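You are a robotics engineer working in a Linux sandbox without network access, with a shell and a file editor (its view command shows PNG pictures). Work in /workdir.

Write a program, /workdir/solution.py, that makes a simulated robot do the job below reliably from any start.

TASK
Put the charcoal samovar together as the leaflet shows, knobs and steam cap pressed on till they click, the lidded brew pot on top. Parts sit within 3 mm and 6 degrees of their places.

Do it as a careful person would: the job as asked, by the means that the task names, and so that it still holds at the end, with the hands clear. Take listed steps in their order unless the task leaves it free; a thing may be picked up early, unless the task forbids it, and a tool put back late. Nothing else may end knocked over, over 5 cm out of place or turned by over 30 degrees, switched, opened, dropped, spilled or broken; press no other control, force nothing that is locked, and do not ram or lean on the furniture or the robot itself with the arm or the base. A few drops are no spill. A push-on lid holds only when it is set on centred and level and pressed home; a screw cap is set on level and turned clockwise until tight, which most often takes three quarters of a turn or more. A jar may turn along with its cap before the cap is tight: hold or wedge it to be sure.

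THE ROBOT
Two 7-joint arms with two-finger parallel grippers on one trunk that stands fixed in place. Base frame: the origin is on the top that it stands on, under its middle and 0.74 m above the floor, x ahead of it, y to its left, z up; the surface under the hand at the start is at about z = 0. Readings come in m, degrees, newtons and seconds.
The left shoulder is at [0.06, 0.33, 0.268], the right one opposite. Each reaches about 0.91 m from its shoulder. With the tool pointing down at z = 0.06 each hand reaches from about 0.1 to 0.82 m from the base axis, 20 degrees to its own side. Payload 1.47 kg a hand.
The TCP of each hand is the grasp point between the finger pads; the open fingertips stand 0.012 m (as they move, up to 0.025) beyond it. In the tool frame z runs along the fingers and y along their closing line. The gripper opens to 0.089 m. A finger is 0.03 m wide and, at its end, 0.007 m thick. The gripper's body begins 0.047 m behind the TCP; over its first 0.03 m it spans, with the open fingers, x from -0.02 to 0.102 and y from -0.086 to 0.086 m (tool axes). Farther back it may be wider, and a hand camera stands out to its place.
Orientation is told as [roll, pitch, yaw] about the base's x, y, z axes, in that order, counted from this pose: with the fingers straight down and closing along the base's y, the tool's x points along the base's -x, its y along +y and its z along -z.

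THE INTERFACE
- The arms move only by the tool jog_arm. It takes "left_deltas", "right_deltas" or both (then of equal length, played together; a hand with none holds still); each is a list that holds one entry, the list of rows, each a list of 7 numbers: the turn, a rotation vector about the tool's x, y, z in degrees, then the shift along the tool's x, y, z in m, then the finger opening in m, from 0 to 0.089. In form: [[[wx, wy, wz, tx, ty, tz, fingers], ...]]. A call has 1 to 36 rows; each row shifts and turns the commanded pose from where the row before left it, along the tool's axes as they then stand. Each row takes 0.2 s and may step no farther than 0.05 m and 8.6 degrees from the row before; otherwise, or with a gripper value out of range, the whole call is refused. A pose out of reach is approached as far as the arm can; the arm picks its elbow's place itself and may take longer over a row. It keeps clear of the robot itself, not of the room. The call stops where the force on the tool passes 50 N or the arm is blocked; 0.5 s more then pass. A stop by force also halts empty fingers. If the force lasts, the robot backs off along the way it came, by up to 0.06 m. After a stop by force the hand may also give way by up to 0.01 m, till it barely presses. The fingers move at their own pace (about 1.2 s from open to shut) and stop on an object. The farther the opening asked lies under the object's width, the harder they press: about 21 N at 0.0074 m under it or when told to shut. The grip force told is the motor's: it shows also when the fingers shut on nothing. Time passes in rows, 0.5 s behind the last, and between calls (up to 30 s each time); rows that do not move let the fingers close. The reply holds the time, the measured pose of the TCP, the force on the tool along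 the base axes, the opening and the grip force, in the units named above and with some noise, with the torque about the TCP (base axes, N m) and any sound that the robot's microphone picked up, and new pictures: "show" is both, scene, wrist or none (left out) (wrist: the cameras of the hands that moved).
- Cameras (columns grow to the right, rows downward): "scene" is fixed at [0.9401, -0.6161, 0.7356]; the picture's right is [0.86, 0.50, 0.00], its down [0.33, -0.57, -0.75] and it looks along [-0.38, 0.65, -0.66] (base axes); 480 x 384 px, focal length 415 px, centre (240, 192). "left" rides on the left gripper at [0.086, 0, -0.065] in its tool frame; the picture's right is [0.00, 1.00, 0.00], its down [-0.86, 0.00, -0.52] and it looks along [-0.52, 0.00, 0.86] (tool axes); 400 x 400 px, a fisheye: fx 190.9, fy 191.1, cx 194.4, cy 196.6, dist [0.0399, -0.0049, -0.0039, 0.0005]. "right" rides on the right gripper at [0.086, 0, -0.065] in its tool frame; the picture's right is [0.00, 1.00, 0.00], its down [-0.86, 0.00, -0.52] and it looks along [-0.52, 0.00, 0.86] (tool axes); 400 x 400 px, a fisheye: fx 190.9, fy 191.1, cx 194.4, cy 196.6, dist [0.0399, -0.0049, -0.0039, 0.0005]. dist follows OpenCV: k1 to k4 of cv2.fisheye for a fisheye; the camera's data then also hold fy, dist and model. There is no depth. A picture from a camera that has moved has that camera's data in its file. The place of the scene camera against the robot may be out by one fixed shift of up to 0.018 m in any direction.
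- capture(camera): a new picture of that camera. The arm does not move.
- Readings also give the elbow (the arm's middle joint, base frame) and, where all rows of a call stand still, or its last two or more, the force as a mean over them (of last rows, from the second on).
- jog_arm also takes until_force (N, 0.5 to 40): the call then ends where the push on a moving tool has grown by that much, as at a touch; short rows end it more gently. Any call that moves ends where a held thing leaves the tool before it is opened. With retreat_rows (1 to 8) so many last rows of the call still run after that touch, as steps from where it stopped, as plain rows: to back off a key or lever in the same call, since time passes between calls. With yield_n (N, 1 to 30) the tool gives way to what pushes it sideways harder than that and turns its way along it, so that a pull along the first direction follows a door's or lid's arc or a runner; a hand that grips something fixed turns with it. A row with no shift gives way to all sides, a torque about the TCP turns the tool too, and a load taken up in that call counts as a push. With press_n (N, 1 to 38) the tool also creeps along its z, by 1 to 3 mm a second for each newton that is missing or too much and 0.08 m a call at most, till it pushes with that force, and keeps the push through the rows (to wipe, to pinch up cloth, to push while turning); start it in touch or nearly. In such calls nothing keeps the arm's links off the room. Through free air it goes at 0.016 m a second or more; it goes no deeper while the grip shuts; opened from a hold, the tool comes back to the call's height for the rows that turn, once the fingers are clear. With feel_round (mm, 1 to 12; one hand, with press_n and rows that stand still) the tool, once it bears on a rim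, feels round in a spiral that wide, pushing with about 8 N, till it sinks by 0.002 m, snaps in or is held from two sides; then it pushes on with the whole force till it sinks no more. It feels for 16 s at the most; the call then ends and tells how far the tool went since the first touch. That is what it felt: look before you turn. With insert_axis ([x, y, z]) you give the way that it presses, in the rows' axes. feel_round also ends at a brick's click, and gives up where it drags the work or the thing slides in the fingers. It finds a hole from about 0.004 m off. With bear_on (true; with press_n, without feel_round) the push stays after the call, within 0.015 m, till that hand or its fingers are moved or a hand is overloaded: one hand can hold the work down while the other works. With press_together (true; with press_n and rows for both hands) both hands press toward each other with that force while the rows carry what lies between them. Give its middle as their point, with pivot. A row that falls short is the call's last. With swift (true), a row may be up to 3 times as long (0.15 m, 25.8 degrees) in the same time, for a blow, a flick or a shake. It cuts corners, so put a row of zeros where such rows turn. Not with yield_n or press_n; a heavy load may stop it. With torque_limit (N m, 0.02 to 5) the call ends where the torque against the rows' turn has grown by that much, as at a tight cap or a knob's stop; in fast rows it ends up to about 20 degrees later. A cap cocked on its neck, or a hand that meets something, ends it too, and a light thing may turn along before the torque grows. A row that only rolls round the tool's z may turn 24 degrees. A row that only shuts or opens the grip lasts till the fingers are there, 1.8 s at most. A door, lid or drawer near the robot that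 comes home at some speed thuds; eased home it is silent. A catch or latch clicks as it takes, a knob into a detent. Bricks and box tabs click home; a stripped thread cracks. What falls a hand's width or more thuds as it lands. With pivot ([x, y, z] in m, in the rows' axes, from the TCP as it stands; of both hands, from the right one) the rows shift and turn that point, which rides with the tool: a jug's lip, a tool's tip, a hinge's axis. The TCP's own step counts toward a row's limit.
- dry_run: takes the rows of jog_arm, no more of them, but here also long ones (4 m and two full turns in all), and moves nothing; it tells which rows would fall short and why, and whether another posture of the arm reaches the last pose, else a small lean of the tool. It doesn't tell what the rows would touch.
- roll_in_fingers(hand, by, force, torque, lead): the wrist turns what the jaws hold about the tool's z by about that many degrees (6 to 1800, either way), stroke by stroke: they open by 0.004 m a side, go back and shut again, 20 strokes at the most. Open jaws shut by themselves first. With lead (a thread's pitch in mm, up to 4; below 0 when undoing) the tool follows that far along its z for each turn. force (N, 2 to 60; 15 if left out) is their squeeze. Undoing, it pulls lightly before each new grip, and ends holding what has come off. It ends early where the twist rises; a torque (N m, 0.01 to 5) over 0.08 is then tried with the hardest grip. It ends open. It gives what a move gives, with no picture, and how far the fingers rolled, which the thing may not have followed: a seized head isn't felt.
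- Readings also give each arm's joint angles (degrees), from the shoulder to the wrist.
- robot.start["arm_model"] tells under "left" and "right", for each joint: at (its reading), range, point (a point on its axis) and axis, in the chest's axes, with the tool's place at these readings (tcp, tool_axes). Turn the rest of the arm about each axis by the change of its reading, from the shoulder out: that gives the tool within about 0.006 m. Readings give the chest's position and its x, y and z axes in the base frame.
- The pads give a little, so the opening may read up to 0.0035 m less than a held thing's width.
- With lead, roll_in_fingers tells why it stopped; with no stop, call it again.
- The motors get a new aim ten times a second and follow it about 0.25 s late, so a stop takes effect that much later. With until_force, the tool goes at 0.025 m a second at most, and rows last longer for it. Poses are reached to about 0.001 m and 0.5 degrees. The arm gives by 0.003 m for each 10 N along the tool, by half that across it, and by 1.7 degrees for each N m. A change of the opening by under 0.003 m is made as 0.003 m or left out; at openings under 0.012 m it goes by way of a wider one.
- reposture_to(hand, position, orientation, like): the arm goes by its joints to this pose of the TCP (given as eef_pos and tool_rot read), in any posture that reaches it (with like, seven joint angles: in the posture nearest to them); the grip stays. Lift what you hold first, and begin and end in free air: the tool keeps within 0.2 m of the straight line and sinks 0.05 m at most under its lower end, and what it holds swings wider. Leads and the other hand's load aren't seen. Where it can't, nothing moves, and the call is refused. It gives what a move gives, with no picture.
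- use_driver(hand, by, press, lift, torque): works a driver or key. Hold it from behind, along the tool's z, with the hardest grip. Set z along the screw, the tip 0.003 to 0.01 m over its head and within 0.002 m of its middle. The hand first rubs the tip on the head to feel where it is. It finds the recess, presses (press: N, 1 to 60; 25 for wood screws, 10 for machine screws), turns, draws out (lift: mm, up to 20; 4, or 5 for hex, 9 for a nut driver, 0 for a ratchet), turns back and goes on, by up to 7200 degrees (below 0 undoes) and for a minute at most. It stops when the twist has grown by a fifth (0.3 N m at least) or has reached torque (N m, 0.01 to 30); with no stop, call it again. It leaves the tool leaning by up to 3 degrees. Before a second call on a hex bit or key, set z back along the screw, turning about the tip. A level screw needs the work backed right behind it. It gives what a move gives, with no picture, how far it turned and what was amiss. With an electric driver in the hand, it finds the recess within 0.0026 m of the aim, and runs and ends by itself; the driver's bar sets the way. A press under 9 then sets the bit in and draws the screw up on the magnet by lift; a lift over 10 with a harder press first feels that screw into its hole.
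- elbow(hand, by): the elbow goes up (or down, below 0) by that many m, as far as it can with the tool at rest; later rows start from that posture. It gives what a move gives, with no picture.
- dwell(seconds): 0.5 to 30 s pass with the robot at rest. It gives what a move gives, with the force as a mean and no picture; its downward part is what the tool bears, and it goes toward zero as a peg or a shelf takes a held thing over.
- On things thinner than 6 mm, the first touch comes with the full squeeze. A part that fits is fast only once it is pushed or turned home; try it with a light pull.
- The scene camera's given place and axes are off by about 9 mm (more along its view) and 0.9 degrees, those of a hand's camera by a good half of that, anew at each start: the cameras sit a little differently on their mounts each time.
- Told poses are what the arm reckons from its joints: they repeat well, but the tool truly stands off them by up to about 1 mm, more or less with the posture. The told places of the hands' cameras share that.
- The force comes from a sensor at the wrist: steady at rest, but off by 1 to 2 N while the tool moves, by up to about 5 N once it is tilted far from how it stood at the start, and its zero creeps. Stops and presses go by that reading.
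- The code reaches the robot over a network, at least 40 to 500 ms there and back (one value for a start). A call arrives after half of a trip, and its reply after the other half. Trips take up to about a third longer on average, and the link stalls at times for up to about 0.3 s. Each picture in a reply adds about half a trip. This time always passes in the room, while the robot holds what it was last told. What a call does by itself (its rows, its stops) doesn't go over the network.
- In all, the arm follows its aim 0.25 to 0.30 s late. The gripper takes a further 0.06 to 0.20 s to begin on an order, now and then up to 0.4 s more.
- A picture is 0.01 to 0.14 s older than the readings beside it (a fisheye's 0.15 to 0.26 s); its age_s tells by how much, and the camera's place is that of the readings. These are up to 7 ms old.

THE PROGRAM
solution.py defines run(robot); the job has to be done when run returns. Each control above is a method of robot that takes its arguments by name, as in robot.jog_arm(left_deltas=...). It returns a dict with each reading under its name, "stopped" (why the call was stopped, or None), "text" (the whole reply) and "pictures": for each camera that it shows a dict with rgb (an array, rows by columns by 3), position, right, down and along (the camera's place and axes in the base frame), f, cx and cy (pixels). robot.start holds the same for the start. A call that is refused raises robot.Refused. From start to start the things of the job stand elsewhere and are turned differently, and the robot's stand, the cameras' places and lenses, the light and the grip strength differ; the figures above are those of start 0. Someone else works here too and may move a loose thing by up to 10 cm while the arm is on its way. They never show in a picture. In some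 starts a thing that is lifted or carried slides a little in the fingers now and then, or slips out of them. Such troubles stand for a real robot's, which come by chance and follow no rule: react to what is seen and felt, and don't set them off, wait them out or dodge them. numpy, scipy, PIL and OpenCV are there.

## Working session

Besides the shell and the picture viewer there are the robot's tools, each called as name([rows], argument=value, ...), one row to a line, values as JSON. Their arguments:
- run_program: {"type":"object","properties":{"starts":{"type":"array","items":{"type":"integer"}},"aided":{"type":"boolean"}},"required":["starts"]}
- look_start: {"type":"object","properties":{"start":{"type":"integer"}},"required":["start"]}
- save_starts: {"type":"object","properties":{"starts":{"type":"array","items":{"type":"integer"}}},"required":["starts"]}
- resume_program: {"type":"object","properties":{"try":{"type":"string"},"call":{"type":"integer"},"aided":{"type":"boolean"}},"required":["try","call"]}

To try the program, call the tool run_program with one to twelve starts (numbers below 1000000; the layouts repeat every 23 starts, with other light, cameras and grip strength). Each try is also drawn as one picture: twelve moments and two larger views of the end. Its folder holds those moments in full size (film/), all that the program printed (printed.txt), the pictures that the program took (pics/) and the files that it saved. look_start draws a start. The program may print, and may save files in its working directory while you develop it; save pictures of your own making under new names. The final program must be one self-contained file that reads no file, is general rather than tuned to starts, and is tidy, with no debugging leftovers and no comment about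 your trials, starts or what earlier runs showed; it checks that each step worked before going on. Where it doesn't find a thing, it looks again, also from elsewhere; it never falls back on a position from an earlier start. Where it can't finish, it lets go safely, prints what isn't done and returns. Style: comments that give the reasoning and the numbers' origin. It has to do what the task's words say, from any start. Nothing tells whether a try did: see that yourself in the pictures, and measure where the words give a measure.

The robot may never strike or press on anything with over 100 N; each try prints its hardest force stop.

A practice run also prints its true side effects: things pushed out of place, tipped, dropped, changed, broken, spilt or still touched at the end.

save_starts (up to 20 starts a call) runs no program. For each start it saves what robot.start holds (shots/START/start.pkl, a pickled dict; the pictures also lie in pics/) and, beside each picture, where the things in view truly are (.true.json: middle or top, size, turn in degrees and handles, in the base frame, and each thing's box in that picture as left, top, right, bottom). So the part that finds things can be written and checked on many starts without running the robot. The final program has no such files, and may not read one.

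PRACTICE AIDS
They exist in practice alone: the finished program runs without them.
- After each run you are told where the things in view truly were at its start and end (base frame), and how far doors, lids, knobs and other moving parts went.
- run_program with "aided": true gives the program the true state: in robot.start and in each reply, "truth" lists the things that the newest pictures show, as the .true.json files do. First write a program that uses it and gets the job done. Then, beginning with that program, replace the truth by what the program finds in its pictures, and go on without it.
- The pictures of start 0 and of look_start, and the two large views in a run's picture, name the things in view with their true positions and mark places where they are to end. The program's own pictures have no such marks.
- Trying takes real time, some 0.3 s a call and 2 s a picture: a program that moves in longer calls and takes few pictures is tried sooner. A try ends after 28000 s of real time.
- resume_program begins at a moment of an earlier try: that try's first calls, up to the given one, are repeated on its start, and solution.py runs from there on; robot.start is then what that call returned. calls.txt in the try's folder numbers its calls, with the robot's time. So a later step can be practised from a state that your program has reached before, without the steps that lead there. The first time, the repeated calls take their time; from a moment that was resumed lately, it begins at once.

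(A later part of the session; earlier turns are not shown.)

```bash
cd /workdir && cat src/45_find.py src/30_things.py
```

```text
# ---------------------------------------------------------------- finding the things

def level(shift, twist):
    """The leeway of a thing that stands upright at a known height."""
    return np.array([shift, shift, 0, 0, 0, twist], float)


def loose(shift, twist):
    return np.array([shift] * 3 + [twist] * 3, float)


def find_standing(kind, evidence, low, high, step, yaws):
    """The best place for a thing that stands on the table, from a grid of places and the yaws."""
    spots = at_height(lattice(low, high, step).reshape(-1, 2), kind.middle[2])
    middles = np.repeat(spots, len(yaws), 0)
    turns = np.tile([turn(Z * yaw) for yaw in yaws], (len(spots), 1, 1))
    return climb(kind, middles, turns, evidence, level(0.6 * step, 6 * (len(yaws) > 1)), keep=1)[0]


def spun(thing, yaw):
    """The thing turned about its own axis."""
    return Thing(thing.kind, thing.pose @ Pose(R=turn(Z * yaw)))


def find_samovar(kind, views, others, near, calibrate=False):
    """The samovar, as far as it is built, within a good 10 cm of a place. With calibrate, the mounts of the cameras
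    are corrected on it. The round body comes first, since the thin forks can't be matched till all else is right."""
    evidence = [Evidence(view, others) for view in views]
    body = find_standing(BODY if calibrate else kind, evidence, near[:2] - 0.12, near[:2] + 0.13, 0.02, [0])
    body = fit(Thing(BODY, body.pose), views, others, level(0.02, 0), (16, 12, 10, 8, 6, 5, 4, 3), calibrate=calibrate)
    evidence = [Evidence(view, others, body.middle, kind.radius) for view in views]
    samovar = max((spun(Thing(kind, body.pose), yaw) for yaw in range(0, 360, 2)), key=lambda s: match(s, evidence))
    off_axis = Kind('', [p for p in kind.shape.pieces if isinstance(p, Prism) or span(p.frame.p, 0) > 0.005], 2)

    def borne_out(option):
        share, length = support(Thing(off_axis, option.pose), views, others + [option])
        return (share - 0.3) * length

    # Colour finds the square foot. Which of its sides have the forks, the tap and the key, only edges tell for sure.
    samovar = max((fit(spun(samovar, yaw), views, others, level(0.002, 3), (5, 3, 2)) for yaw in range(0, 360, 90)),
                  key=borne_out)
    return fit(samovar, views, others, level(0.005, 3), (5, 4, 3, 2, 2, 1.5, 1.5), calibrate=calibrate)


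def find_leaflet(evidence, others):
    """It stands between the arms and faces away from the robot."""
    leaflet = find_standing(LEAFLET, evidence, (0.12, -0.2), (0.36, 0.2), 0.04, range(60, 121, 15))
    # Its printed frame makes rival edges, so the fit is begun from several places.
    views = [e.view for e in evidence]
    fits = [fit(Thing(LEAFLET, leaflet.pose.nudged(np.array([x, y, 0, 0, 0, yaw]))), views, others, level(0.03, 8),
                (12, 8, 5, 3, 2)) for x, y, yaw in ((0, 0, 0), (0.01, 0.02, 4), (0.01, -0.02, -4))]
    return max(fits, key=lambda thing: support(thing, views, others)[0])


def find_boards(evidence, others):
    """Wood on wood shows by its edges alone, where a board is some 20 % lighter than the table. The wood in the
    pictures is laid flat, and on either side of the robot the rectangle with the clearest four such sides is a board."""
    cell, views, boards = 0.002, [e.view for e in evidence], []
    for side in (-1, 1):
        corner = np.array([0.52 - 0.32, side * 0.27 - 0.32])
        points = at_height(lattice(corner, corner + 0.639, cell), BOARD_TOP * MM)
        slopes, count = 0, 0
        for e in evidence:
            odds, seen = e.read(e.pose.inv(points), WOOD)
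            wood = ndimage.binary_erosion(seen & (odds > -0.3), iterations=2)
            flat = tones(sample(e.view.image, e.view.project(points)))[..., 0]
            slopes, count = slopes + np.stack(np.gradient(flat, axis=(1, 0))) * wood, count + wood
        slopes = np.clip(slopes / (count + 0.5), -0.06, 0.06)
        size, best = slopes.shape[1:], (-1, None)
        half = np.round(np.array(BOARD_HALF) * MM / cell).astype(int)
        for yaw in np.arange(0, 180, 1.5):
            warp = cv2.getRotationMatrix2D((size[1] / 2, size[0] / 2), yaw, 1)
            score = 0
            for k, normal in enumerate(turn(Z * yaw).T[:2]):
                across = cv2.warpAffine(np.float32(normal[0] * slopes[0] + normal[1] * slopes[1]), warp, size)
                rise = cv2.blur(across, (1, 2 * half[1]) if k == 0 else (2 * half[0], 1), borderType=cv2.BORDER_CONSTANT)
                score = score + sum(np.roll(np.maximum(s * rise, 0) ** 0.5, s * half[k], 1 - k) for s in (1, -1))
            score[:half[1]] = score[-half[1]:] = score[:, :half[0]] = score[:, -half[0]:] = 0
            row, column = np.unravel_index(score.argmax(), size)
            spot = corner + cell * cv2.invertAffineTransform(warp) @ (column, row, 1)
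            best = max(best, (score.max(), Pose([*spot, 0], turn(Z * yaw))), key=lambda b: b[0])
        boards.append(fit(Thing(BOARD, best[1]), views, others, level(0.003, 1), (3, 2)))
    return boards


def find_fixtures(boards, views, others):
    """The holders and rails are on one of the boards, one way round or the other."""
    guesses = [spun(Thing(FIXTURES, board.pose), yaw) for board in boards for yaw in (0, 180)]
    return max(guesses, key=lambda guess: support(guess, views, others)[0])


def rest_turns(kind):
    """Ways in which a part may be turned to start a search from: upright, upside down and lying."""
    tips = [np.eye(3)] + [turn(X * 180)] * (not kind.reversible)
    turns = [tip @ turn(Z * yaw) for tip in tips for yaw in range(0, kind.period or 1, 20)]
    return np.array(turns + [turn(Z * yaw) @ turn(X * 90) @ turn(Z * roll)
                             for yaw in range(0, 180 if kind.reversible else 360, 20)
                             for roll in range(0, kind.period or 1, 45)])


def search(kind, spot, evidence, shift, ground):
    """The ways in which a part may lie near the spot, by colour, the best first."""
    turns = rest_turns(kind)
    spots = spot + shift * np.array([(0, 0, 0), X, Y, -X, -Y])
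    return climb(kind, np.repeat(spots, len(turns), 0), np.tile(turns, (len(spots), 1, 1)), evidence,
                 loose(shift, 14), ground)


def sightings(kind, evidence, scene, count):
    """The places where most pictures agree on the part's colour: at the heights where its middle can be on the
    table, and, as it may have fallen there, anywhere in or on the samovar."""
    cell, found = 0.004, []
    material = np.bincount(kind.dots[1], kind.dots[2].sum(0)).argmax()
    standing = kind.high[2] - kind.middle[2]
    table, axis = at_height(lattice(*FIELD, cell), 0), scene.samovar.pose.p[:2]
    layers = [table + Z * (scene.ground(table)[..., None] + height)
              for height in {round(min(kind.high[1], standing), 2), round(standing, 2)}]
    layers += [at_height(lattice(axis - 0.12, axis + 0.12, cell), z) for z in np.arange(0.1, scene.top + 0.04, 0.012)]
    for points in layers:
        odds, seen = np.sum([e.read(e.pose.inv(points).astype(np.float32), material) for e in evidence], 0)
        # A patch of the part's own size counts, a wider field of its colour does not.
        votes, size = np.maximum(odds + 0.5 * seen, 0) / (seen + 3), min(kind.high[1], 0.025) / cell
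        votes = ndimage.gaussian_filter(votes, 0.5 * size) - ndimage.gaussian_filter(votes, 2.5 * size)
        peaks = (votes == ndimage.maximum_filter(votes, 7)) & (votes > 0.05) & (points[..., 0] < FAR_EDGE + 0.008)
        found += zip(votes[peaks], points[peaks])
    best = []
    for vote, point in sorted(found, key=lambda f: -f[0]):
        if len(best) < count and all(np.linalg.norm((point - other) * (1, 1, 0.3)) > 0.015 for _, other in best):
            best.append((vote, point))
    return best


def pin_down(part, views, others):
    """Colour places a part to a few mm, but a large one that lies on the samovar, brass on brass, only to 1 cm."""
    if part.aloft and part.kind.radius > 0.025:
        part = fit(part, views, others, loose(0.006, 10), (8, 6, 5))
    return fit(part, views, others, loose(0.003, 10), (5, 4, 3, 2, 1.5))


def merit(thing, evidence, others):
    """How well the pictures bear the thing out, by its edges and its colours: over 0.4 if it is there."""
    return support(thing, [e.view for e in evidence], others)[0] * np.clip(match(thing, evidence)[1] / 0.3, 0, 1)


def find_part(kind, evidence, scene, ruled_out=(), least=0.4):
    """The part at the best of its sightings, or None. A true find is worth about 1, a false one up to 0.7."""
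    best, most, others = None, least, scene.things()
    for vote, spot in sightings(kind, evidence, scene, 6 + len(ruled_out)):
        if any(np.linalg.norm(spot - other) < 0.015 for other in ruled_out):
            continue
        near = [e for e in evidence if e.view.shows(e.view.project(spot))]
        part = search(kind, spot, near, 0.002 + 0.2 * kind.radius, scene.ground if spot[2] < 0.09 else None)[0]
        if match(part, near)[1] > 0.1 and part.middle[0] < FAR_EDGE + 0.008:
            part = pin_down(part, [e.view for e in near], others)
            if (value := merit(part, near, others) + 0.5 * vote) > most:
                best, most = part, value
        if most > 0.95:
            break
    return best


def turned_about_middle(thing, R):
    return Thing(thing.kind, thing.pose.nudged(np.r_[0, 0, 0, turn_of(R)], thing.kind.middle))


def difference(thing, pose):
    """How far (m) and by how many degrees the thing is off a pose, its symmetries allowed for."""
    kind, R = thing.kind, pose.R.T @ thing.pose.R
    tilt = angle(R[:, 2], Z)
    if kind.period:
        tilt = min(np.linalg.norm(turn_of(R @ turn(Z * yaw))) for yaw in range(0, 360, kind.period))
    return np.linalg.norm(thing.middle - pose(kind.middle)), min(tilt, 180 - tilt) if kind.reversible else tilt


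def with_pins_found(lid, views, others):
    """The lid turned so that its pins and vent, brass on brass and too small for colour, lie on edges."""
    yaws = np.arange(0, 360, 2)
    shares = [support(spun(Thing(PINS, lid.pose), yaw), views, others + [lid])[0] for yaw in yaws]
    return spun(lid, yaws[np.argmax(shares)])


def let_down(part, ground):
    """A part that is nearly on the ground rests on it."""
    gap = (part.cloud[:, 2] - ground(part.cloud)).min()
    return Thing(part.kind, part.pose.shifted(-Z * gap * (abs(gap) < 0.0025)))


def examine(guess, views, others, ground):
    """How a part lies that is thought to be near the guess, from close views; and the merit of that."""
    kind = guess.kind
    evidence = [Evidence(view, others, guess.middle, 1.5 * kind.radius + 0.015) for view in views]
    finds = search(kind, guess.middle, evidence, 0.002 + 0.2 * kind.radius, None if guess.aloft else ground)
    # Colour hardly tells one end from the other, and of the chunky knobs and cap not even where the axis is.
    options = finds + [turned_about_middle(found, turn(found.pose.R[:, 1] * 180)) for found in finds]
    if kind in (KNOB, CAP):
        options += [turned_about_middle(finds[0], R @ finds[0].pose.R.T) for R in rest_turns(kind)]
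    guesses = []
    for option in options:
        if all(difference(option, other.pose)[1] > 25 for other in guesses):
            guesses.append(option)
    if kind is POT:
        guesses.append(spun(guesses[0], 180))

    def worth(thing):
        return support(thing, views, others)[0] + 0.5 * match(thing, evidence)[1]

    part = max((pin_down(start, views, others) for start in guesses + [guess]), key=worth)
    if kind is LID:
        part = fit(with_pins_found(part, views, others), views, others, loose(0.001, 2), (2, 1.5))
    # One that is nearly on end stands exactly so, unless that fits clearly worse.
    end = Z * np.sign(part.pose.axis[2])
    upright = turned_about_middle(part, swing(part.pose.axis, end)) if angle(part.pose.axis, end) < 10 else part
    part, upright = (fit(let_down(option, ground), views, others, level(0.002, 3), (2, 1.5)) for option in (part, upright))
    part = upright if worth(upright) > worth(part) - 0.04 else part
    # A round part is counted as turned so that its y axis is level, which gives it a level closing line.
    return part if kind.period else spun(part, bearing(part.pose.R[2])), merit(part, evidence, others)


def find_load(held, view, others, lifted):
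    """Where a part sits in the fingers, and the support for that. One picture tells little of its distance, so all
    but one way of shifting must be known. The pads fix it along the closing line. Till it is lifted, the ground fixes
    its height. After that it can only sink and swing, which is believed if it fits clearly better than staying put.
    The outline of a small, round part hardly shows a swing, and its reflections feign one; so there is little allowed."""
    tool, pivot = view.tool, held.pose.inv(view.tool(Z * 0.015))
    line = tool.R[:, 1]
    forward = unit(np.cross(line, Z))
    axes = np.column_stack([forward, line, np.cross(forward, line)])
    spin = 3 * (held.kind.period == 360)
    if not lifted:
        part = fit(held, [view], others, np.array([2 * MM, 0.3 * MM, 0.2 * MM, 0.5, 1, spin]), axes=axes, pivot=pivot)
        return part, support(part, [view], others)[0]
    options = [(held, support(held, [view], others)[0])]
    twists, leeway = ((0, -9, 9), 4) if held.kind.radius > 0.025 else ((0,), 1.5)
    for sink, twist in product((0, 0.005), twists):
        slid = Thing(held.kind, held.pose.nudged(np.r_[-sink * axes[:, 2], twist * line], pivot))
        part = fit(slid, [view], others, np.array([0.5 * MM, 0.3 * MM, 2.5 * MM, 0.5, leeway, spin]), axes=axes, pivot=pivot)
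        share, length = support(part, [view], others)
        options.append((part, share - (1.3 + 0.7 * bool(sink or twist)) / np.sqrt(length + 1)))
    return max(options, key=lambda option: option[1])
# ---------------------------------------------------------------- the things of the job
# All sizes are in mm and were fitted to the edges in close pictures. A part's origin is the middle of its
# underside, with z up as it is to sit and x and y as the samovar's.

def sphere_points(n):
    z = 2 * (np.arange(n) + 0.5) / n - 1
    phi = np.arange(n) * np.pi * (3 - np.sqrt(5))
    return np.column_stack([np.sqrt(1 - z * z) * np.cos(phi), np.sqrt(1 - z * z) * np.sin(phi), z])


SIGHTS = sphere_points(200)


class Kind:
    """What all things of one kind share. period: the turn about z after which it looks the same, 0 if round.
    reversible: it looks the same end over end. cloud: surface points to keep the hand off."""

    def __init__(self, name, pieces, spacing, period=0, reversible=False):
        self.name, self.period, self.reversible = name, period, reversible
        self.shape = Shape(pieces, spacing)
        self.cloud = np.vstack([self.shape.skin(2.5 * spacing * MM)[0], self.shape.rims[0][::2]])
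        self.low, self.high = self.cloud.min(0), self.cloud.max(0)
        self.middle = Z * (self.low[2] + self.high[2]) / 2
        self.radius = np.linalg.norm(self.cloud - self.middle, axis=1).max()

    @cached_property
    def dots(self):
        """A few hundred surface points, their materials, and the area each shows to each of the SIGHTS."""
        points, normals, areas, materials = self.shape.skin(np.sqrt(self.shape.skin(self.radius)[2].sum() / 300))
        shown = []
        for sight in SIGHTS:
            eye = self.middle + sight
            reach = np.linalg.norm(points - eye, axis=1)
            first = self.shape.cast(eye, (points - eye) / reach[:, None])[0]
            shown.append(np.maximum(normals @ sight, 0) * areas * (first > reach - 0.0003))
        shown = np.array(shown, np.float32)
        used = shown.max(0) > 0
        return points[used], materials[used], shown[:, used]


class Thing:
    """A thing of some kind where it is believed to be."""

    def __init__(self, kind, pose):
        self.kind, self.pose = kind, pose

    @property
    def middle(self):
        return self.pose(self.kind.middle)

    @property
    def cloud(self):
        return self.pose(self.kind.cloud)

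    @property
    def tipped(self):
        return (abs(self.pose.axis[2]) if self.kind.reversible else self.pose.axis[2]) < 0.7

    @property
    def aloft(self):
        return self.cloud[:, 2].min() > 0.05

    def cast(self, eye, rays):
        """Distance to the first hit of each ray (inf for a miss), and the material there."""
        distance, material = np.full(len(rays), np.inf), np.full(len(rays), -1)
        off = self.middle - eye
        near = np.flatnonzero(off @ off - np.maximum(rays @ off, 0) ** 2 < (self.kind.radius + MM) ** 2)
        for batch in np.array_split(near, len(near) // 4000 + 1) if len(near) else ():
            distance[batch], material[batch] = self.kind.shape.cast(self.pose.inv(eye), rays[batch] @ self.pose.R)
        return distance, material


def samovar_body():
    return [Lathe(BRASS, [(0, 18), (32, 18), (22, 32), (22, 52), (39.3, 62.6), (57.9, 87.3), (58.5, 109.5),
                          (57.2, 127.3), (50.5, 143), (52, 147), (52, 150), (46.6, 150, TIN), (52, 120), (49, 90),
                          (42, 66.4), (19.5, 66.4), (19.5, 81), (18.9, 81), (16.4, 73), (16.4, 66.4), (0, 66.4)])]


def samovar_fittings():
    """The square plate on its four feet, the tap at -y and the two forks with their notched seats."""
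    pieces = [block(BRASS, (-47.4, -47.4, 13), (47.4, 47.4, 18.5)),
              Lathe(BRASS, [(0, 67), (9.75, 67), (9.75, 90), (6.5, 90), (5.7, 87.5, BLACK), (5.7, 70), (0, 70)],
                    (0, -88, 0)),
              rod(BRASS, 3.2, (0, -40, 73.5), (0, -81, 73.5)), rod(BRASS, 3.7, (0, -95, 80.4), (0, -109.7, 70.6)),
              rod(BRASS, 3.7, (0, -109.7, 70.6), (0, -110.6, 57))]
    pieces += [Lathe(BRASS, [(0, 0), (5.5, 0), (8, 4), (8, 9.5), (6.5, 13), (0, 13)], (x, y, 0))
               for x, y in product((-40, 40), repeat=2)]
    for R in (np.eye(3), turn(Z * 180)):
        for y in (-23.5, 23.5):
            pieces.append(rod(BRASS, 2.6, R @ (50, y, 120), R @ (95.2, y, 120)))
            pieces += [Prism(BRASS, [(88 + s * 3.5, 120), (88 + s * 7.9, 120), (88 + s * 7.9, 135), (88 + s * 3.5, 130)],
                             y - 2, y + 2, R) for s in (-1, 1)]
    return pieces


def tube(material, inner, outer, low, high, at=(0, 0, 0), axis=Z):
    return Lathe(material, [(inner, low), (outer, low), (outer, high), (inner, high), (inner, low)], at, axis)


BODY = Kind('samovar body', samovar_body(), 2)
FITTINGS = Kind('foot, tap and forks', samovar_fittings(), 2)
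SAMOVAR = Kind('samovar', samovar_body() + samovar_fittings(), 2, period=360)
GRIP = Kind('wooden grip', [
    Lathe(BRASS, [(0, -27.5), (3, -27.5), (3, -20, BROWN), (6, -20), (9, -15), (9, 15), (6, 20), (3, 20, BRASS),
                  (3, 27.5), (0, 27.5)])], 1.2, reversible=True)
KEY = Kind('tap key', [
    Lathe(BRASS, [(0, 0), (2.8, 0), (4.5, 2), (4.5, 17.5), (9, 17.5), (9, 20), (3.6, 22), (0, 22)]),
    *[tube(BRASS, 3.3, 6.9, -2.9, 2.9, (x, 0, 38.2 + z), Y) for x, z in ((9, 0), (-9, 0), (0, 8.2), (0, -8.2))]],
    1, period=180)
FLUE = Kind('flue', [
    Lathe(COPPER, [(12.8, 0), (14.8, 0), (16, 2), (16, 118), (14.8, 120), (12.8, 120, BLACK), (12.8, 0)])],
    2, reversible=True)
PINS = Kind('pins and vent', [rod(BRASS, 1.5, (40, 0, 14.5), (40, 0, 21)), rod(BRASS, 1.5, (-40, 0, 14.5), (-40, 0, 21)),
                              rod(BRASS, 3.4, (0, 40, 14.5), (0, 40, 21.2))], 0.8)
LID = Kind('ring lid', [
    Lathe(BRASS, [(19, 0), (43, 0), (46, 7), (53, 7), (54, 8.5), (54, 10), (42.4, 14), (21.6, 17.6), (21.6, 32),
                  (16.5, 32), (16.5, 3.4), (19, 0)]), *PINS.shape.pieces], 1.5, period=360)
CAP = Kind('steam cap', [
    Lathe(BRASS, [(5, 0), (8.2, 0), (8.4, 14), (7.1, 16), (3, 17.7), (0, 17.7), (0, 10, BLACK), (5, 10), (5, 0)])], 0.8)
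KNOB = Kind('lid knob', [
    Lathe(BLACK, [(3, 0), (7.8, 0), (8.4, 9), (9.4, 14.3), (9.2, 18.2), (7.9, 19.7), (3, 21), (0, 21), (0, 10), (3, 10),
                  (3, 0)])], 0.8)
CROWN = Kind('crown', [
    Lathe(BRASS, [(18.5, 0), (21.9, 0), (21.9, 5.6), (29, 23.3), (29, 34), (24.4, 34), (22.6, 30), (22.6, 24),
                  (16.5, 24), (16.5, 3), (18.5, 0)])], 1.5)
POT = Kind('brew pot', [
    Lathe(WHITE, [(0, 0), (21.2, 0), (22.5, 11.3), (26.6, 19.9), (28.9, 25.2, BLUE), (28.9, 33, WHITE), (28.6, 39.8),
                  (21.1, 52), (15.6, 52, BLACK), (15.6, 46), (24, 30), (15, 8), (0, 8)]),
    rod(WHITE, 5, (-24, 0, 20.4), (-39.6, 0, 31)), rod(WHITE, 3.3, (-39.6, 0, 31), (-47.9, 0, 50.2)),
    *[rod(WHITE, 2.9, (a[0], 0, a[1]), (b[0], 0, b[1]))
      for a, b in pairwise([(23, 44.6), (42.8, 45.2), (46.6, 32.8), (42.7, 25.9), (26, 21)])]], 1.5, period=360)
POT_LID = Kind('pot lid', [
    Lathe(WHITE, [(0, 0), (13, 0), (15, 2), (15, 7), (20, 7), (20, 9), (12, 12), (5.5, 13.5, BLUE), (6.8, 16),
                  (6.8, 24.5), (4, 26), (0, 26)])], 1.2)

BOARD_HALF, BOARD_TOP = (120, 145), 10
BOARD = Kind('board', [block(WOOD, (-BOARD_HALF[0], -BOARD_HALF[1], 0), (*BOARD_HALF, BOARD_TOP))], 3, period=180)
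BOARD.cloud = BOARD.shape.rims[0]  # its top counts as ground
FIXTURES = Kind('holders and rails', [
    tube(WOOD, 16.3, 21.3, 10, 22, (-70, 90, 0)), tube(WOOD, 4.8, 10, 10, 29, (70, 90, 0)),
    *[block(WOOD, (x - 2.6, -110, 10), (x + 2.6, -80.5, 15)) for x in (-62.5, -37.5, 37.5, 62.5)]], 2)
LEAFLET = Kind('leaflet', [
    block(WHITE, (-210, -96.5, 0), (210, 96.5, 1)),
    Prism(WHITE, [(-96.5, 0), (-93, 0), (34, 263), (31, 265)], -210, 210, turn(Z * 90))], 5, period=360)
LEAFLET.cloud = LEAFLET.cloud[LEAFLET.cloud[:, 2] > 0.025]  # parts may lie against its foot, where a touch is harmless
```

```bash
cd /workdir && cat tmp/u5.py tmp/mv.py tmp/pt.py tmp/rl.py tmp/harness.py tmp/sm.sh; ls runs
```

```text
"""the leaflet's near corner in the frame of the shoulder, call by call"""
from rl import *
np.set_printoptions(precision=0,suppress=True,linewidth=200)
def frames(a,q):
    _,pts,ax=a.chain.forward(q); u=unit(pts[2]-pts[0]); side=ax[1]*-np.sign(ax[1][1])*a.chain.side; h=np.cross(side,Z); h*=np.sign(h[0]); f=np.cross(side,u); f*=np.sign(f@(h*u[2]-Z*(u@h)))
    return pts[0],np.c_[h,side,Z],np.c_[u,side,f]
for d in sys.argv[1:]:
    d,rng=d.split(':'); a0,a1=map(int,rng.split('-')); r=Run(d); L=r.L
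    class Lk: reading=L[0][2]
    a=Arm(Lk,'right'); lf=None; last=None
    for n,l in enumerate(L[:a1+1]):
        if not isinstance(l[2],dict): continue
        us=[u for u in l[2].get('truth') or [] if u['name']=='samovar leaflet']
        if us: lf=us[0]
        if n<a0 or l[0]=='capture' and not us: continue
        q=np.array(r.reading(n)['right_joint angles']); o,R1,R2=frames(a,q); c=tpose(lf)(np.array([-210,32,265])*MM); c=min(c,tpose(lf)(np.array([210,32,265])*MM),key=lambda p:p[1])
        key=(tuple(q[:2].round()),str(lf))
        if key!=last: print(d,n,l[0][:4],'*' if us else ' ',q[:3],lf['centre'],lf['yaw'],lf['tilt'],lf['size'],'link1',(c-o)@R1*1e3,'link2',(c-o)@R2*1e3)
        last=key
"""when did the leaflet, boards or samovar move"""
from rl import *
np.set_printoptions(precision=0,suppress=True,linewidth=200)
for d in sys.argv[1:] or sorted(glob.glob('runs/0*')):
    try: L=pickle.load(open(d+'/log.pkl','rb'))
    except Exception: continue
    last={}
    for n,l in enumerate(L):
        if isinstance(l[2],dict):
            for u in l[2].get('truth') or []:
                k=u['name']
                if k in('samovar leaflet','charcoal samovar','drying board','polishing board') or 'glass' in k and 'board' in k:
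                    v=np.r_[np.array(u['centre'][:2])*1e3,u['yaw']]
                    if k in last and abs(v-last[k][1]).max()>4: print(d,'seen',last[k][0],'->',n,l[0],'%.0fs'%(l[2].get('t') or 0),k,last[k][1],v)
                    last[k]=n,v
"""offline planner test"""
from dd import *
import time,json,types
class FakeLink:
    def __init__(s,st): s.reading=pickle.load(open(f'shots/{st}/start.pkl','rb'))
def setpose(arm,pose,w=None):
    r=arm.link.reading; r[arm.name+'_eef_pos']=pose.p; r[arm.name+'_tool_rot']=Rotation.from_matrix(pose.R@DOWN).as_euler('xyz',degrees=True)
    q=arm.chain.solve(pose); r[arm.name+'_joint angles']=q
    if w is not None: r[arm.name+'_grip_width']=w
def drop(t,sc):
    t.pose=t.pose.shifted(-Z*(t.cloud[:,2]-sc.ground(t.cloud)).min()); 
    if not t.kind.period: t.pose=spun(t,bearing(t.pose.R[2])).pose
F=pickle.load(open('tmp/found.pkl','rb')); 
def scene_of(st,rng):
    T={}
    for c in ['scene','left','right']:
        for t in json.load(open(f'shots/{st}/pics/000_{c}.true.json'))['things']: T.setdefault(t['name'],{})[tuple(t['centre'])]=t
    T={n:list(v.values()) for n,v in T.items()}; sc=Scene(); sc.samovar=Thing(SAMOVAR,tpose(T['charcoal samovar'][0])); sc.leaflet=Thing(LEAFLET,tpose(T['samovar leaflet'][0]))
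    y=sc.samovar.pose.p[1]
    pb=tpose(T['polishing board'][0]) if 'polishing board' in T else Pose([.54,y-.28,0],turn(Z*90))
    db=tpose(T['drying board'][0]) if 'drying board' in T else Pose([.54,pb.p[1]+.55,0],turn(Z*90))
    if st in F and st not in(1,15):
        for n,p,R in F[st]:
            if n=='polishing board': pb=Pose(p,R)
            if n=='drying board': db=Pose(p,R)
    sc.boards=[Thing(BOARD,pb),Thing(BOARD,db)]; sc.fixtures=Thing(FIXTURES,pb)
    for n,L in T.items():
        k=KIND[n]
        if k in(SAMOVAR,LEAFLET,BOARD): continue
        for u in L:
            t=Thing(k,tpose(u))
            if u['tilt']>3 and k is not GRIP:
                R=turn((heading(rng.uniform(0,360)) if k is not KEY else t.pose.R[:,0]*rng.choice([-1,1]))*u['tilt'])@t.pose.R; t.pose=Pose(u['centre']-R@k.middle,R); drop(t,sc)
            else: drop(t,sc)
            sc.loose.append(t)
    return sc
def lean(R): return angle(R[:,2],-Z)
def play(st,seed=0,mod=None,sc=None):
    rng=np.random.default_rng(seed*100+st); sc=sc or scene_of(st,rng); link=FakeLink(st); out=[]; ok=True
    job=Job.__new__(Job); job.link=link; job.scene=sc; job.detours=0; arms=job.arms=[Arm(link,n) for n in('left','right')]
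    for a in arms: setpose(a,a.berth)
    if mod: mod(sc,rng)
    def go(arm,goal,op):
        try: plan_route(sc,arm,goal,op)
        except Trouble:
            out.append('NOROUTE'); pickle.dump(([(t.kind.name,t.pose) for t in sc.things()],len(sc.placed),arm.name,arm.pose,arm.width,arm.load and (arm.load.kind.name,arm.load.pose),goal,op),open(f'tmp/noroute{st}.pkl','wb'))
        setpose(arm,goal,None if arm.load else op)
    job.go=go
    for a in arms: a.look=lambda:None
    def locate(kind,near):
        part=min((p for p in sc.loose if p.kind is kind),key=lambda p:np.linalg.norm(p.middle-near))
        V=job.look_at(part.middle,.13+kind.radius,3,(58,45,72),part)
        if len(V)<3: out.append(f'V{len(V)}')
        return part
    job.locate=locate
    for step in STEPS:
        t0=time.time()
        for k in range(6):
            job.detours=k; mine=part=locate(step.kind,job.seat_of(step).p)
            part,plan,dest=job.choose(part,step)
            if not plan: out.append(f'{part.kind.name} STUCK t{angle(part.pose.axis,Z):.0f}'); ok=False; break
            how=('N>' if part is not mine else 'R>') if dest else ''; rise=(dest or onto(sc,part,job.seat_of(step))).rise
            pick=part.pose@plan.grasp.pose; put=plan.placing.pose@plan.grasp.pose; arm=plan.arm
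            out.append(f"{how}{part.kind.name[-4:]}:{arm.name[0]}{plan.cost:.1f}/{lean(pick.R):.0f}/{lean(put.R):.0f}"+(f"/t{angle(plan.placing.pose.axis,Z):.0f}" if how else '')+('E' if abs(plan.grasp.pose.R[2,1])>.9 else ''))
            job.travel(arm,pick.shifted(-HOVER*pick.axis),plan.opening); sc.loose.remove(part); arm.load=Thing(part.kind,plan.grasp.pose.inv); setpose(arm,pick.shifted(Z*LIFT),plan.grasp.width)
            job.travel(arm,put.shifted(Z*rise)); arm.load=None; setpose(arm,put.shifted(-HOVER*put.axis),plan.placing.opening)
            part.pose=plan.placing.pose; sc.loose.append(part)
            if not dest: break
            tl=angle(part.pose.axis,Z)
            if tl<30 or(tl>150 and part.kind.reversible): part.pose=turned_about_middle(part,swing(part.pose.axis,Z*np.sign(part.pose.axis[2]))).pose
            elif tl>100: part.pose=turned_about_middle(part,swing(part.pose.axis,unit(at_height(part.pose.axis,-0.12 if part.kind is CAP else 0.1)))).pose
            drop(part,sc)
        else: out.append('LOOP'); ok=False
        part=mine; part.pose=job.seat_of(step)
        if step.kind in(CAP,KNOB):
            arm,tool=plan_press(sc,arms,part); job.travel(arm,tool.shifted(Z*.02),0); out.append(f'P{lean(tool.R):.0f}')
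        else:
            V=job.look_at(part.middle,.13+part.kind.radius,2,(45,58,35),part)
        sc.loose.remove(part); sc.set_placed(sc.placed+[part])
        if time.time()-t0>12: out.append(f'[{time.time()-t0:.0f}s]')
    job.park(arms)
    print(st,'OK' if ok else 'FAIL',sc.samovar.pose.p[:2],' '.join(out),flush=True)
if __name__=='__main__':
    for st in map(int,sys.argv[1:]): play(st)
"""a logged run: views, scene at a checkpoint"""
from dd import *
import sol
KINDS={k.name:k for k in (*KIND.values(),FIXTURES)}
class Run:
    def __init__(s,run):
        s.dir=glob.glob(f'/workdir/runs/{run}*')[0]; s.L=pickle.load(open(s.dir+'/log.pkl','rb')); s.M=pickle.load(open(s.dir+'/marks.pkl','rb'))
    def reading(s,n):
        while isinstance(s.L[n][2],str) or s.L[n][0]=='capture': n-=1
        return s.L[n][2]
    def job(s,n):
        """state at the last checkpoint before call n, readings of call n"""
        class R: start=s.L[0][2]
        j=Job(R); m=s.M[max(k for k in s.M if k<=n)] if any(k<=n for k in s.M) else s.M[min(s.M)]; sc=j.scene; un=lambda d:Thing(KINDS[d[0]],Pose(*d[1:]))
        sc.samovar,sc.leaflet,sc.fixtures,*sc.boards=map(un,m['fixed']); sc.loose=list(map(un,m['loose'])); sc.set_placed(list(map(un,m['placed'])))
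        for a,(p,Rm,o) in zip(j.arms,m['arms']): a.camera.mount,a.opening=Pose(p,Rm),o
        j.link.reading=s.reading(n); s.j=j; return j
    def view(s,n):
        h=s.L[n][1]['camera']; p=dict(s.L[n][2]['pictures'][h]); p['rgb']=cv2.imdecode(p['rgb'],1); l=s.reading(n)
        return View(p,next(a for a in s.j.arms if a.name==h).camera,tool_of(l,h),l[h+'_grip_width'])
    def views(s,n,count):
        return [s.view(k) for k in [k for k in range(n+1) if s.L[k][0]=='capture'][-count:]]
    def truth(s,n,kind):
        return [u for u in s.L[n][2].get('truth',[]) if KIND.get(u['name']) is kind]
def whole(v,things,n=600):
    im=cv2.resize(v.rgb,(n,n),interpolation=cv2.INTER_CUBIC)
    for t in things: dots(im,(outline(t,v,[o for o in things if o is not t])[1]+.5)*n/400-.5)
    return im


# ================================================================ development harness (not part of the final program)
import pickle as _pickle, time as _time, traceback as _tb
np.set_printoptions(precision=1, suppress=True, linewidth=200)
_KIND = {'ring lid': LID, 'samovar crown': CROWN, 'brew pot lid': POT_LID, 'little brew pot': POT, 'wooden grip': GRIP,
         'copper flue': FLUE, 'steam cap': CAP, 'black lid knob': KNOB, 'tap key': KEY, 'charcoal samovar': SAMOVAR,
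         'samovar leaflet': LEAFLET, 'polishing board': BOARD, 'drying board': BOARD}


_real = {}
_RESUME = None
_DROP = None   # step -> how far before the seat the part is let fall, to practise the recovery
_UNTIL = 99
_ALL = list(STEPS)
_tries = Counter()


class _Spy:
    def __init__(s, robot):
        s.r, s.Refused, s.log, s.truth, s.n, s.pics = robot, robot.Refused, [], [], 0, 0
        s.start = robot.start
        s.log.append(('start', {}, s.slim(robot.start)))
        s.t = 0

    def slim(s, r):
        r = dict(r)
        if r.get('pictures'):
            r['pictures'] = {k: {**p, 'rgb': cv2.imencode('.png', p['rgb'])[1]} for k, p in r['pictures'].items()}
        return r

    def __getattr__(s, name):
        def call(**a):
            s.n += 1
            t0 = _time.time()
            try:
                r = getattr(s.r, name)(**a)
                _real.setdefault(name, np.zeros(3))[:] += 1, _time.time() - t0, (r.get('t') or s.t) - s.t
            except s.Refused as e:
                s.log.append((name, a, str(e)))
                raise
            s.log.append((name, a, s.slim(r)))
            s.t = r.get('t') or s.t
            if name == 'capture':
                s.truth = r.get('truth') or []
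                s.pics += 1
            if r.get('heard'):
                _say('HEARD', r['heard'])
            return r
        return call


def _say(*a):
    print(f'[{_spy.n:4d} {_spy.t:5.0f}s]', *a)


def _vs(thing):
    """belief minus truth"""
    kind = thing.kind
    us = [u for u in _spy.truth if _KIND.get(u['name']) is kind]
    if not us:
        return 'truth?'
    mid = thing.pose([0, -0.0284, 0.075]) if kind is SAMOVAR else thing.middle
    u = min(us, key=lambda u: np.linalg.norm(u['centre'] - mid))
    txt = f"d{(mid - u['centre']) * 1e3}"
    if kind is GRIP:
        return txt + f" yaw{(bearing(thing.pose.axis) - u['yaw']) % 180 - 90:.1f} tilt {90 - angle(thing.pose.axis, Z):.1f}"
    tl = angle(thing.pose.axis, Z)
    if tl > 0.1 or u['tilt']:
        txt += f" tilt {tl:.1f}/{u['tilt']}"
    if kind.period:
        txt += f" yaw{(bearing(thing.pose.R[:, 0]) - u['yaw'] + kind.period / 2) % kind.period - kind.period / 2:.1f}"
    return txt


def _wrap(owner, name, after):
    get = (lambda: globals()[name]) if owner is None else (lambda: getattr(owner, name))
    f = get()
    static = owner is not None and isinstance(owner.__dict__[name], staticmethod)

    def g(*a, **k):
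        r = f(*a, **k)
        try:
            after(r, *a, **k)
        except Exception as e:
            print('harness', name, repr(e))
        return r
    if owner is None:
        globals()[name] = g
    else:
        setattr(owner, name, staticmethod(g) if static else g)


_lean = lambda R: round(angle(R[:, 2], -Z))
_last = {}
_wrap(Job, 'bears_out', lambda r, s, v, o: _last.update(b=[np.round(support(t, v, h), 2).tolist() for t, h in ((s, o), (Thing(FITTINGS, s.pose), o + [s]))]))
_wrap(Job, 'calibrate', lambda r, j, arm: _say('calibrated', arm.name, arm.camera.mount.p * 1e3, turn_of(arm.camera.mount.R), _last['b'], _vs(j.scene.samovar)))
_wrap(Job, 'take_bearings', lambda r, j: [_say('  ', t.kind.name, t.middle * 1e3, 'tilt', round(angle(t.pose.axis, Z)), 'yaw', round(bearing(t.pose.R[:, 0]))) for t in j.scene.things()])
_wrap(None, 'examine', lambda r, g, v, o, gr: _say('examine', g.kind.name, r[0].middle * 1e3, 'merit %.2f' % r[1], _vs(r[0])))
_wrap(Job, 'seek', lambda r, j, *a: _say('SOUGHT', r.kind.name, r.middle * 1e3))
_wrap(Job, 'refind_samovar', lambda r, j: _say('REFOUND', j.scene.samovar.pose.p * 1e3, _last['b'], _vs(j.scene.samovar)))
_wrap(Job, 'choose', lambda r, j, *a: _say('NO PLAN') if not r[1] else _say('plan', r[0].kind.name, 'ASIDE tilt %d' % angle(r[1].placing.pose.axis, Z) if r[2] else 'seat', r[1].arm.name, 'cost %.1f' % r[1].cost, 'lean', _lean((r[0].pose @ r[1].grasp.pose).R), _lean((r[1].placing.pose @ r[1].grasp.pose).R), 'w', r[1].grasp.width * 1e3, 'open', round(r[1].opening * 1e3), round(r[1].placing.opening * 1e3), 'gcost %.2f' % r[1].grasp.cost))
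_wrap(None, 'plan_shove', lambda r, s, a, p: _say('SHOVE', p.kind.name, r[0].name, 'lean', _lean(r[1].R), r[2] * 1e3))
_wrap(Job, 'take', lambda r, j, p, pl: _say('  taken', 'w %.1f' % (pl.arm.width * 1e3), 'grip', pl.arm.read('gripper_force'), 'hover', _vs(p)))
_wrap(None, 'find_load', lambda r, h, v, o, l: _say('  load' if l else '  rest', 'share %.2f' % r[1], 'moved', (r[0].middle - h.middle) @ v.tool.R * 1e3, turn_of(r[0].pose.R @ h.pose.R.T) @ v.tool.R, _vs(r[0])))
_wrap(Job, 'track_samovar', lambda r, j, v, o: _say('  track', r, _last['b'], _vs(j.scene.samovar)))
_wrap(Arm, 'move', lambda r, a, g, step=0.03, touch=None: r and _say('    touch', touch, 'short by', (a.pose.p - g.p) * 1e3, 'F', a.read('ft_force')))
_wrap(Job, 'sits', lambda r, j, p, s: difference(p, j.seat_of(s))[0] < 0.02 and _say('  sits', r, j.scene.samovar.pose.R.T @ (p.middle - j.seat_of(s)(p.kind.middle)) * 1e3, 'deg %.1f' % difference(p, j.seat_of(s))[1], _vs(p)))
_wrap(Job, 'advance', lambda r, j, s: s in j.done and _say('DONE', s.kind.name, 'cpu %.0f' % _time.process_time()))
_wrap(Job, 'check_over', lambda r, j: _say('CHECKED'))
_wrap(Job, 'review', lambda r, j: [_say('   REVIEW', t.kind.name, t.middle * 1e3, 'tilt', round(angle(t.pose.axis, Z))) for t in j.scene.loose])
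_wrap(Job, 'put_aside', lambda r, j, a, d: _say('  put aside', j.scene.loose[-1].middle * 1e3, 'tilt', round(angle(j.scene.loose[-1].pose.axis, Z))))
_wrap(Arm, 'press_down', lambda r, a, f: [_say('     press', np.array(x[a.name + '_eef_pos']) * 1e3, np.array(x[a.name + '_ft_force']), x['stopped'] or '') for x in (l[2] for l in _spy.log[_last['p']:])])
_wrap(Arm, 'move', lambda r, *a, **k: _last.update(p=len(_spy.log) - 1))
_KINDS = {k.name: k for k in (*_KIND.values(), FIXTURES)}
_pack = lambda t: (t.kind.name, t.pose.p, t.pose.R)
_unpack = lambda d: Thing(_KINDS[d[0]], Pose(*d[1:]))
_marks = {}
_advance, _bearings = Job.advance, Job.take_bearings


def _adv(j, step):
    s = j.scene
    _marks[_spy.n] = dict(fixed=[_pack(t) for t in (s.samovar, s.leaflet, s.fixtures, *s.boards)], loose=[_pack(t) for t in s.loose], placed=[_pack(t) for t in s.placed],
                          arms=[(a.camera.mount.p, a.camera.mount.R, a.opening) for a in j.arms], surveys=j.surveys, done=[_ALL.index(d) for d in j.done], shaken=j.shaken)
    _say('-- step', _ALL.index(step), step.kind.name)
    _tries[step] += 1
    if _ALL.index(step) > _UNTIL:
        raise RuntimeError('enough')
    if _DROP is not None and _tries[step] > 7:
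        _say('SKIPPED', step.kind.name, [(u['centre'], u['tilt']) for u in _spy.truth if _KIND.get(u['name']) is step.kind])
        if step.kind in (FLUE, LID, CROWN, POT):
            raise RuntimeError('enough')
        STEPS.remove(step)
        j.doubts = 0
        return
    return _advance(j, step)


def _restore(j):
    m, s = _pickle.load(open(_RESUME[0], 'rb'))[_RESUME[1]], j.scene
    s.samovar, s.leaflet, s.fixtures, *s.boards = map(_unpack, m['fixed'])
    s.loose = list(map(_unpack, m['loose']))
    s.set_placed(list(map(_unpack, m['placed'])))
    j.done, j.shaken = {_ALL[k]: p for k, p in zip(m.get('done', range(11)), s.placed)}, m.get('shaken', False)
    j.surveys, _spy.n = m['surveys'], _RESUME[1]
    for a, (p, R, o) in zip(j.arms, m['arms']):
        a.camera.mount, a.opening = Pose(p, R), o


_line_up = Job.line_up


def _lu(j, arm, step):
    if _DROP and (back := _DROP.pop(_ALL.index(step), None)) is not None:
        dest = onto(j.scene, arm.load, j.seat_of(step))
        tool, _ = j.aim(arm, dest)
        j.travel(arm, tool.shifted(Z * dest.rise + back * unit(at_height(arm.pose.p - tool.p, 0))))
        arm.set_opening(min(arm.width + 0.012, WIDE))
        arm.link.call('dwell', seconds=1.5)
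        arm.set_opening(0)
        arm.look()
        _say('DROPPED', step.kind.name, 'from', j.scene.samovar.pose.inv(arm.held.middle) * 1e3, 'to',
             [(j.scene.samovar.pose.inv(u['centre']) * 1e3, u['tilt']) for u in _spy.truth if _KIND.get(u['name']) is step.kind])
        raise Trouble('dropped for practice')
    return _line_up(j, arm, step)


Job.line_up = _lu
Job.advance = _adv
Job.take_bearings = lambda j: _restore(j) if _RESUME else _bearings(j)
_run = run


def run(robot):
    global _spy
    _spy = _Spy(robot)
    try:
        _run(_spy)
    except Exception:
        print(_tb.format_exc())
    finally:
        _say('END', _real, 'pictures', _spy.pics, 'cpu %.0f' % _time.process_time())
        if type(robot).__name__ != 'Replay':
            _pickle.dump(_spy.log, open('log.pkl', 'wb'))
            _pickle.dump(_marks, open('marks.pkl', 'wb'))
#!/bin/bash
# short account of runs: only what is out of the ordinary
for d in "$@"; do echo "== $d"; grep -E "DROPPED|SKIPPED|SHOVE|NO PLAN|Trying|Giving|HEARD|SOUGHT|REFOUND|REVIEW|ASIDE|sits False|track False|touch 8|Traceback|Error|no click|not clear|END|harness" $d/printed.txt | cut -c1-150 | awk '/HEARD snap/{n++; next} {print} END{print "snaps", n}'; done
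002_start1
004_start0
005_start13
006_start14
007_start14
008_start22
008_start5
008_start6
009_start11
010_start11
011_start16
011_start21
012_start0
012_start1
012_start13
012_start15
012_start19
012_start2
012_start3
012_start5
012_start7
012_start8
013_start11
014_start11
015_start0
016_start44
017_start39
018_start30
019_start25
019_start53
020_start10
020_start18
021_start26
021_start36
022_start28
022_start38
022_start46
022_start49
023_start46
024_start70
024_start77
024_start79
024_start87
024_start88
025_start73
025_start75
025_start79
025_start87
026_start78
```

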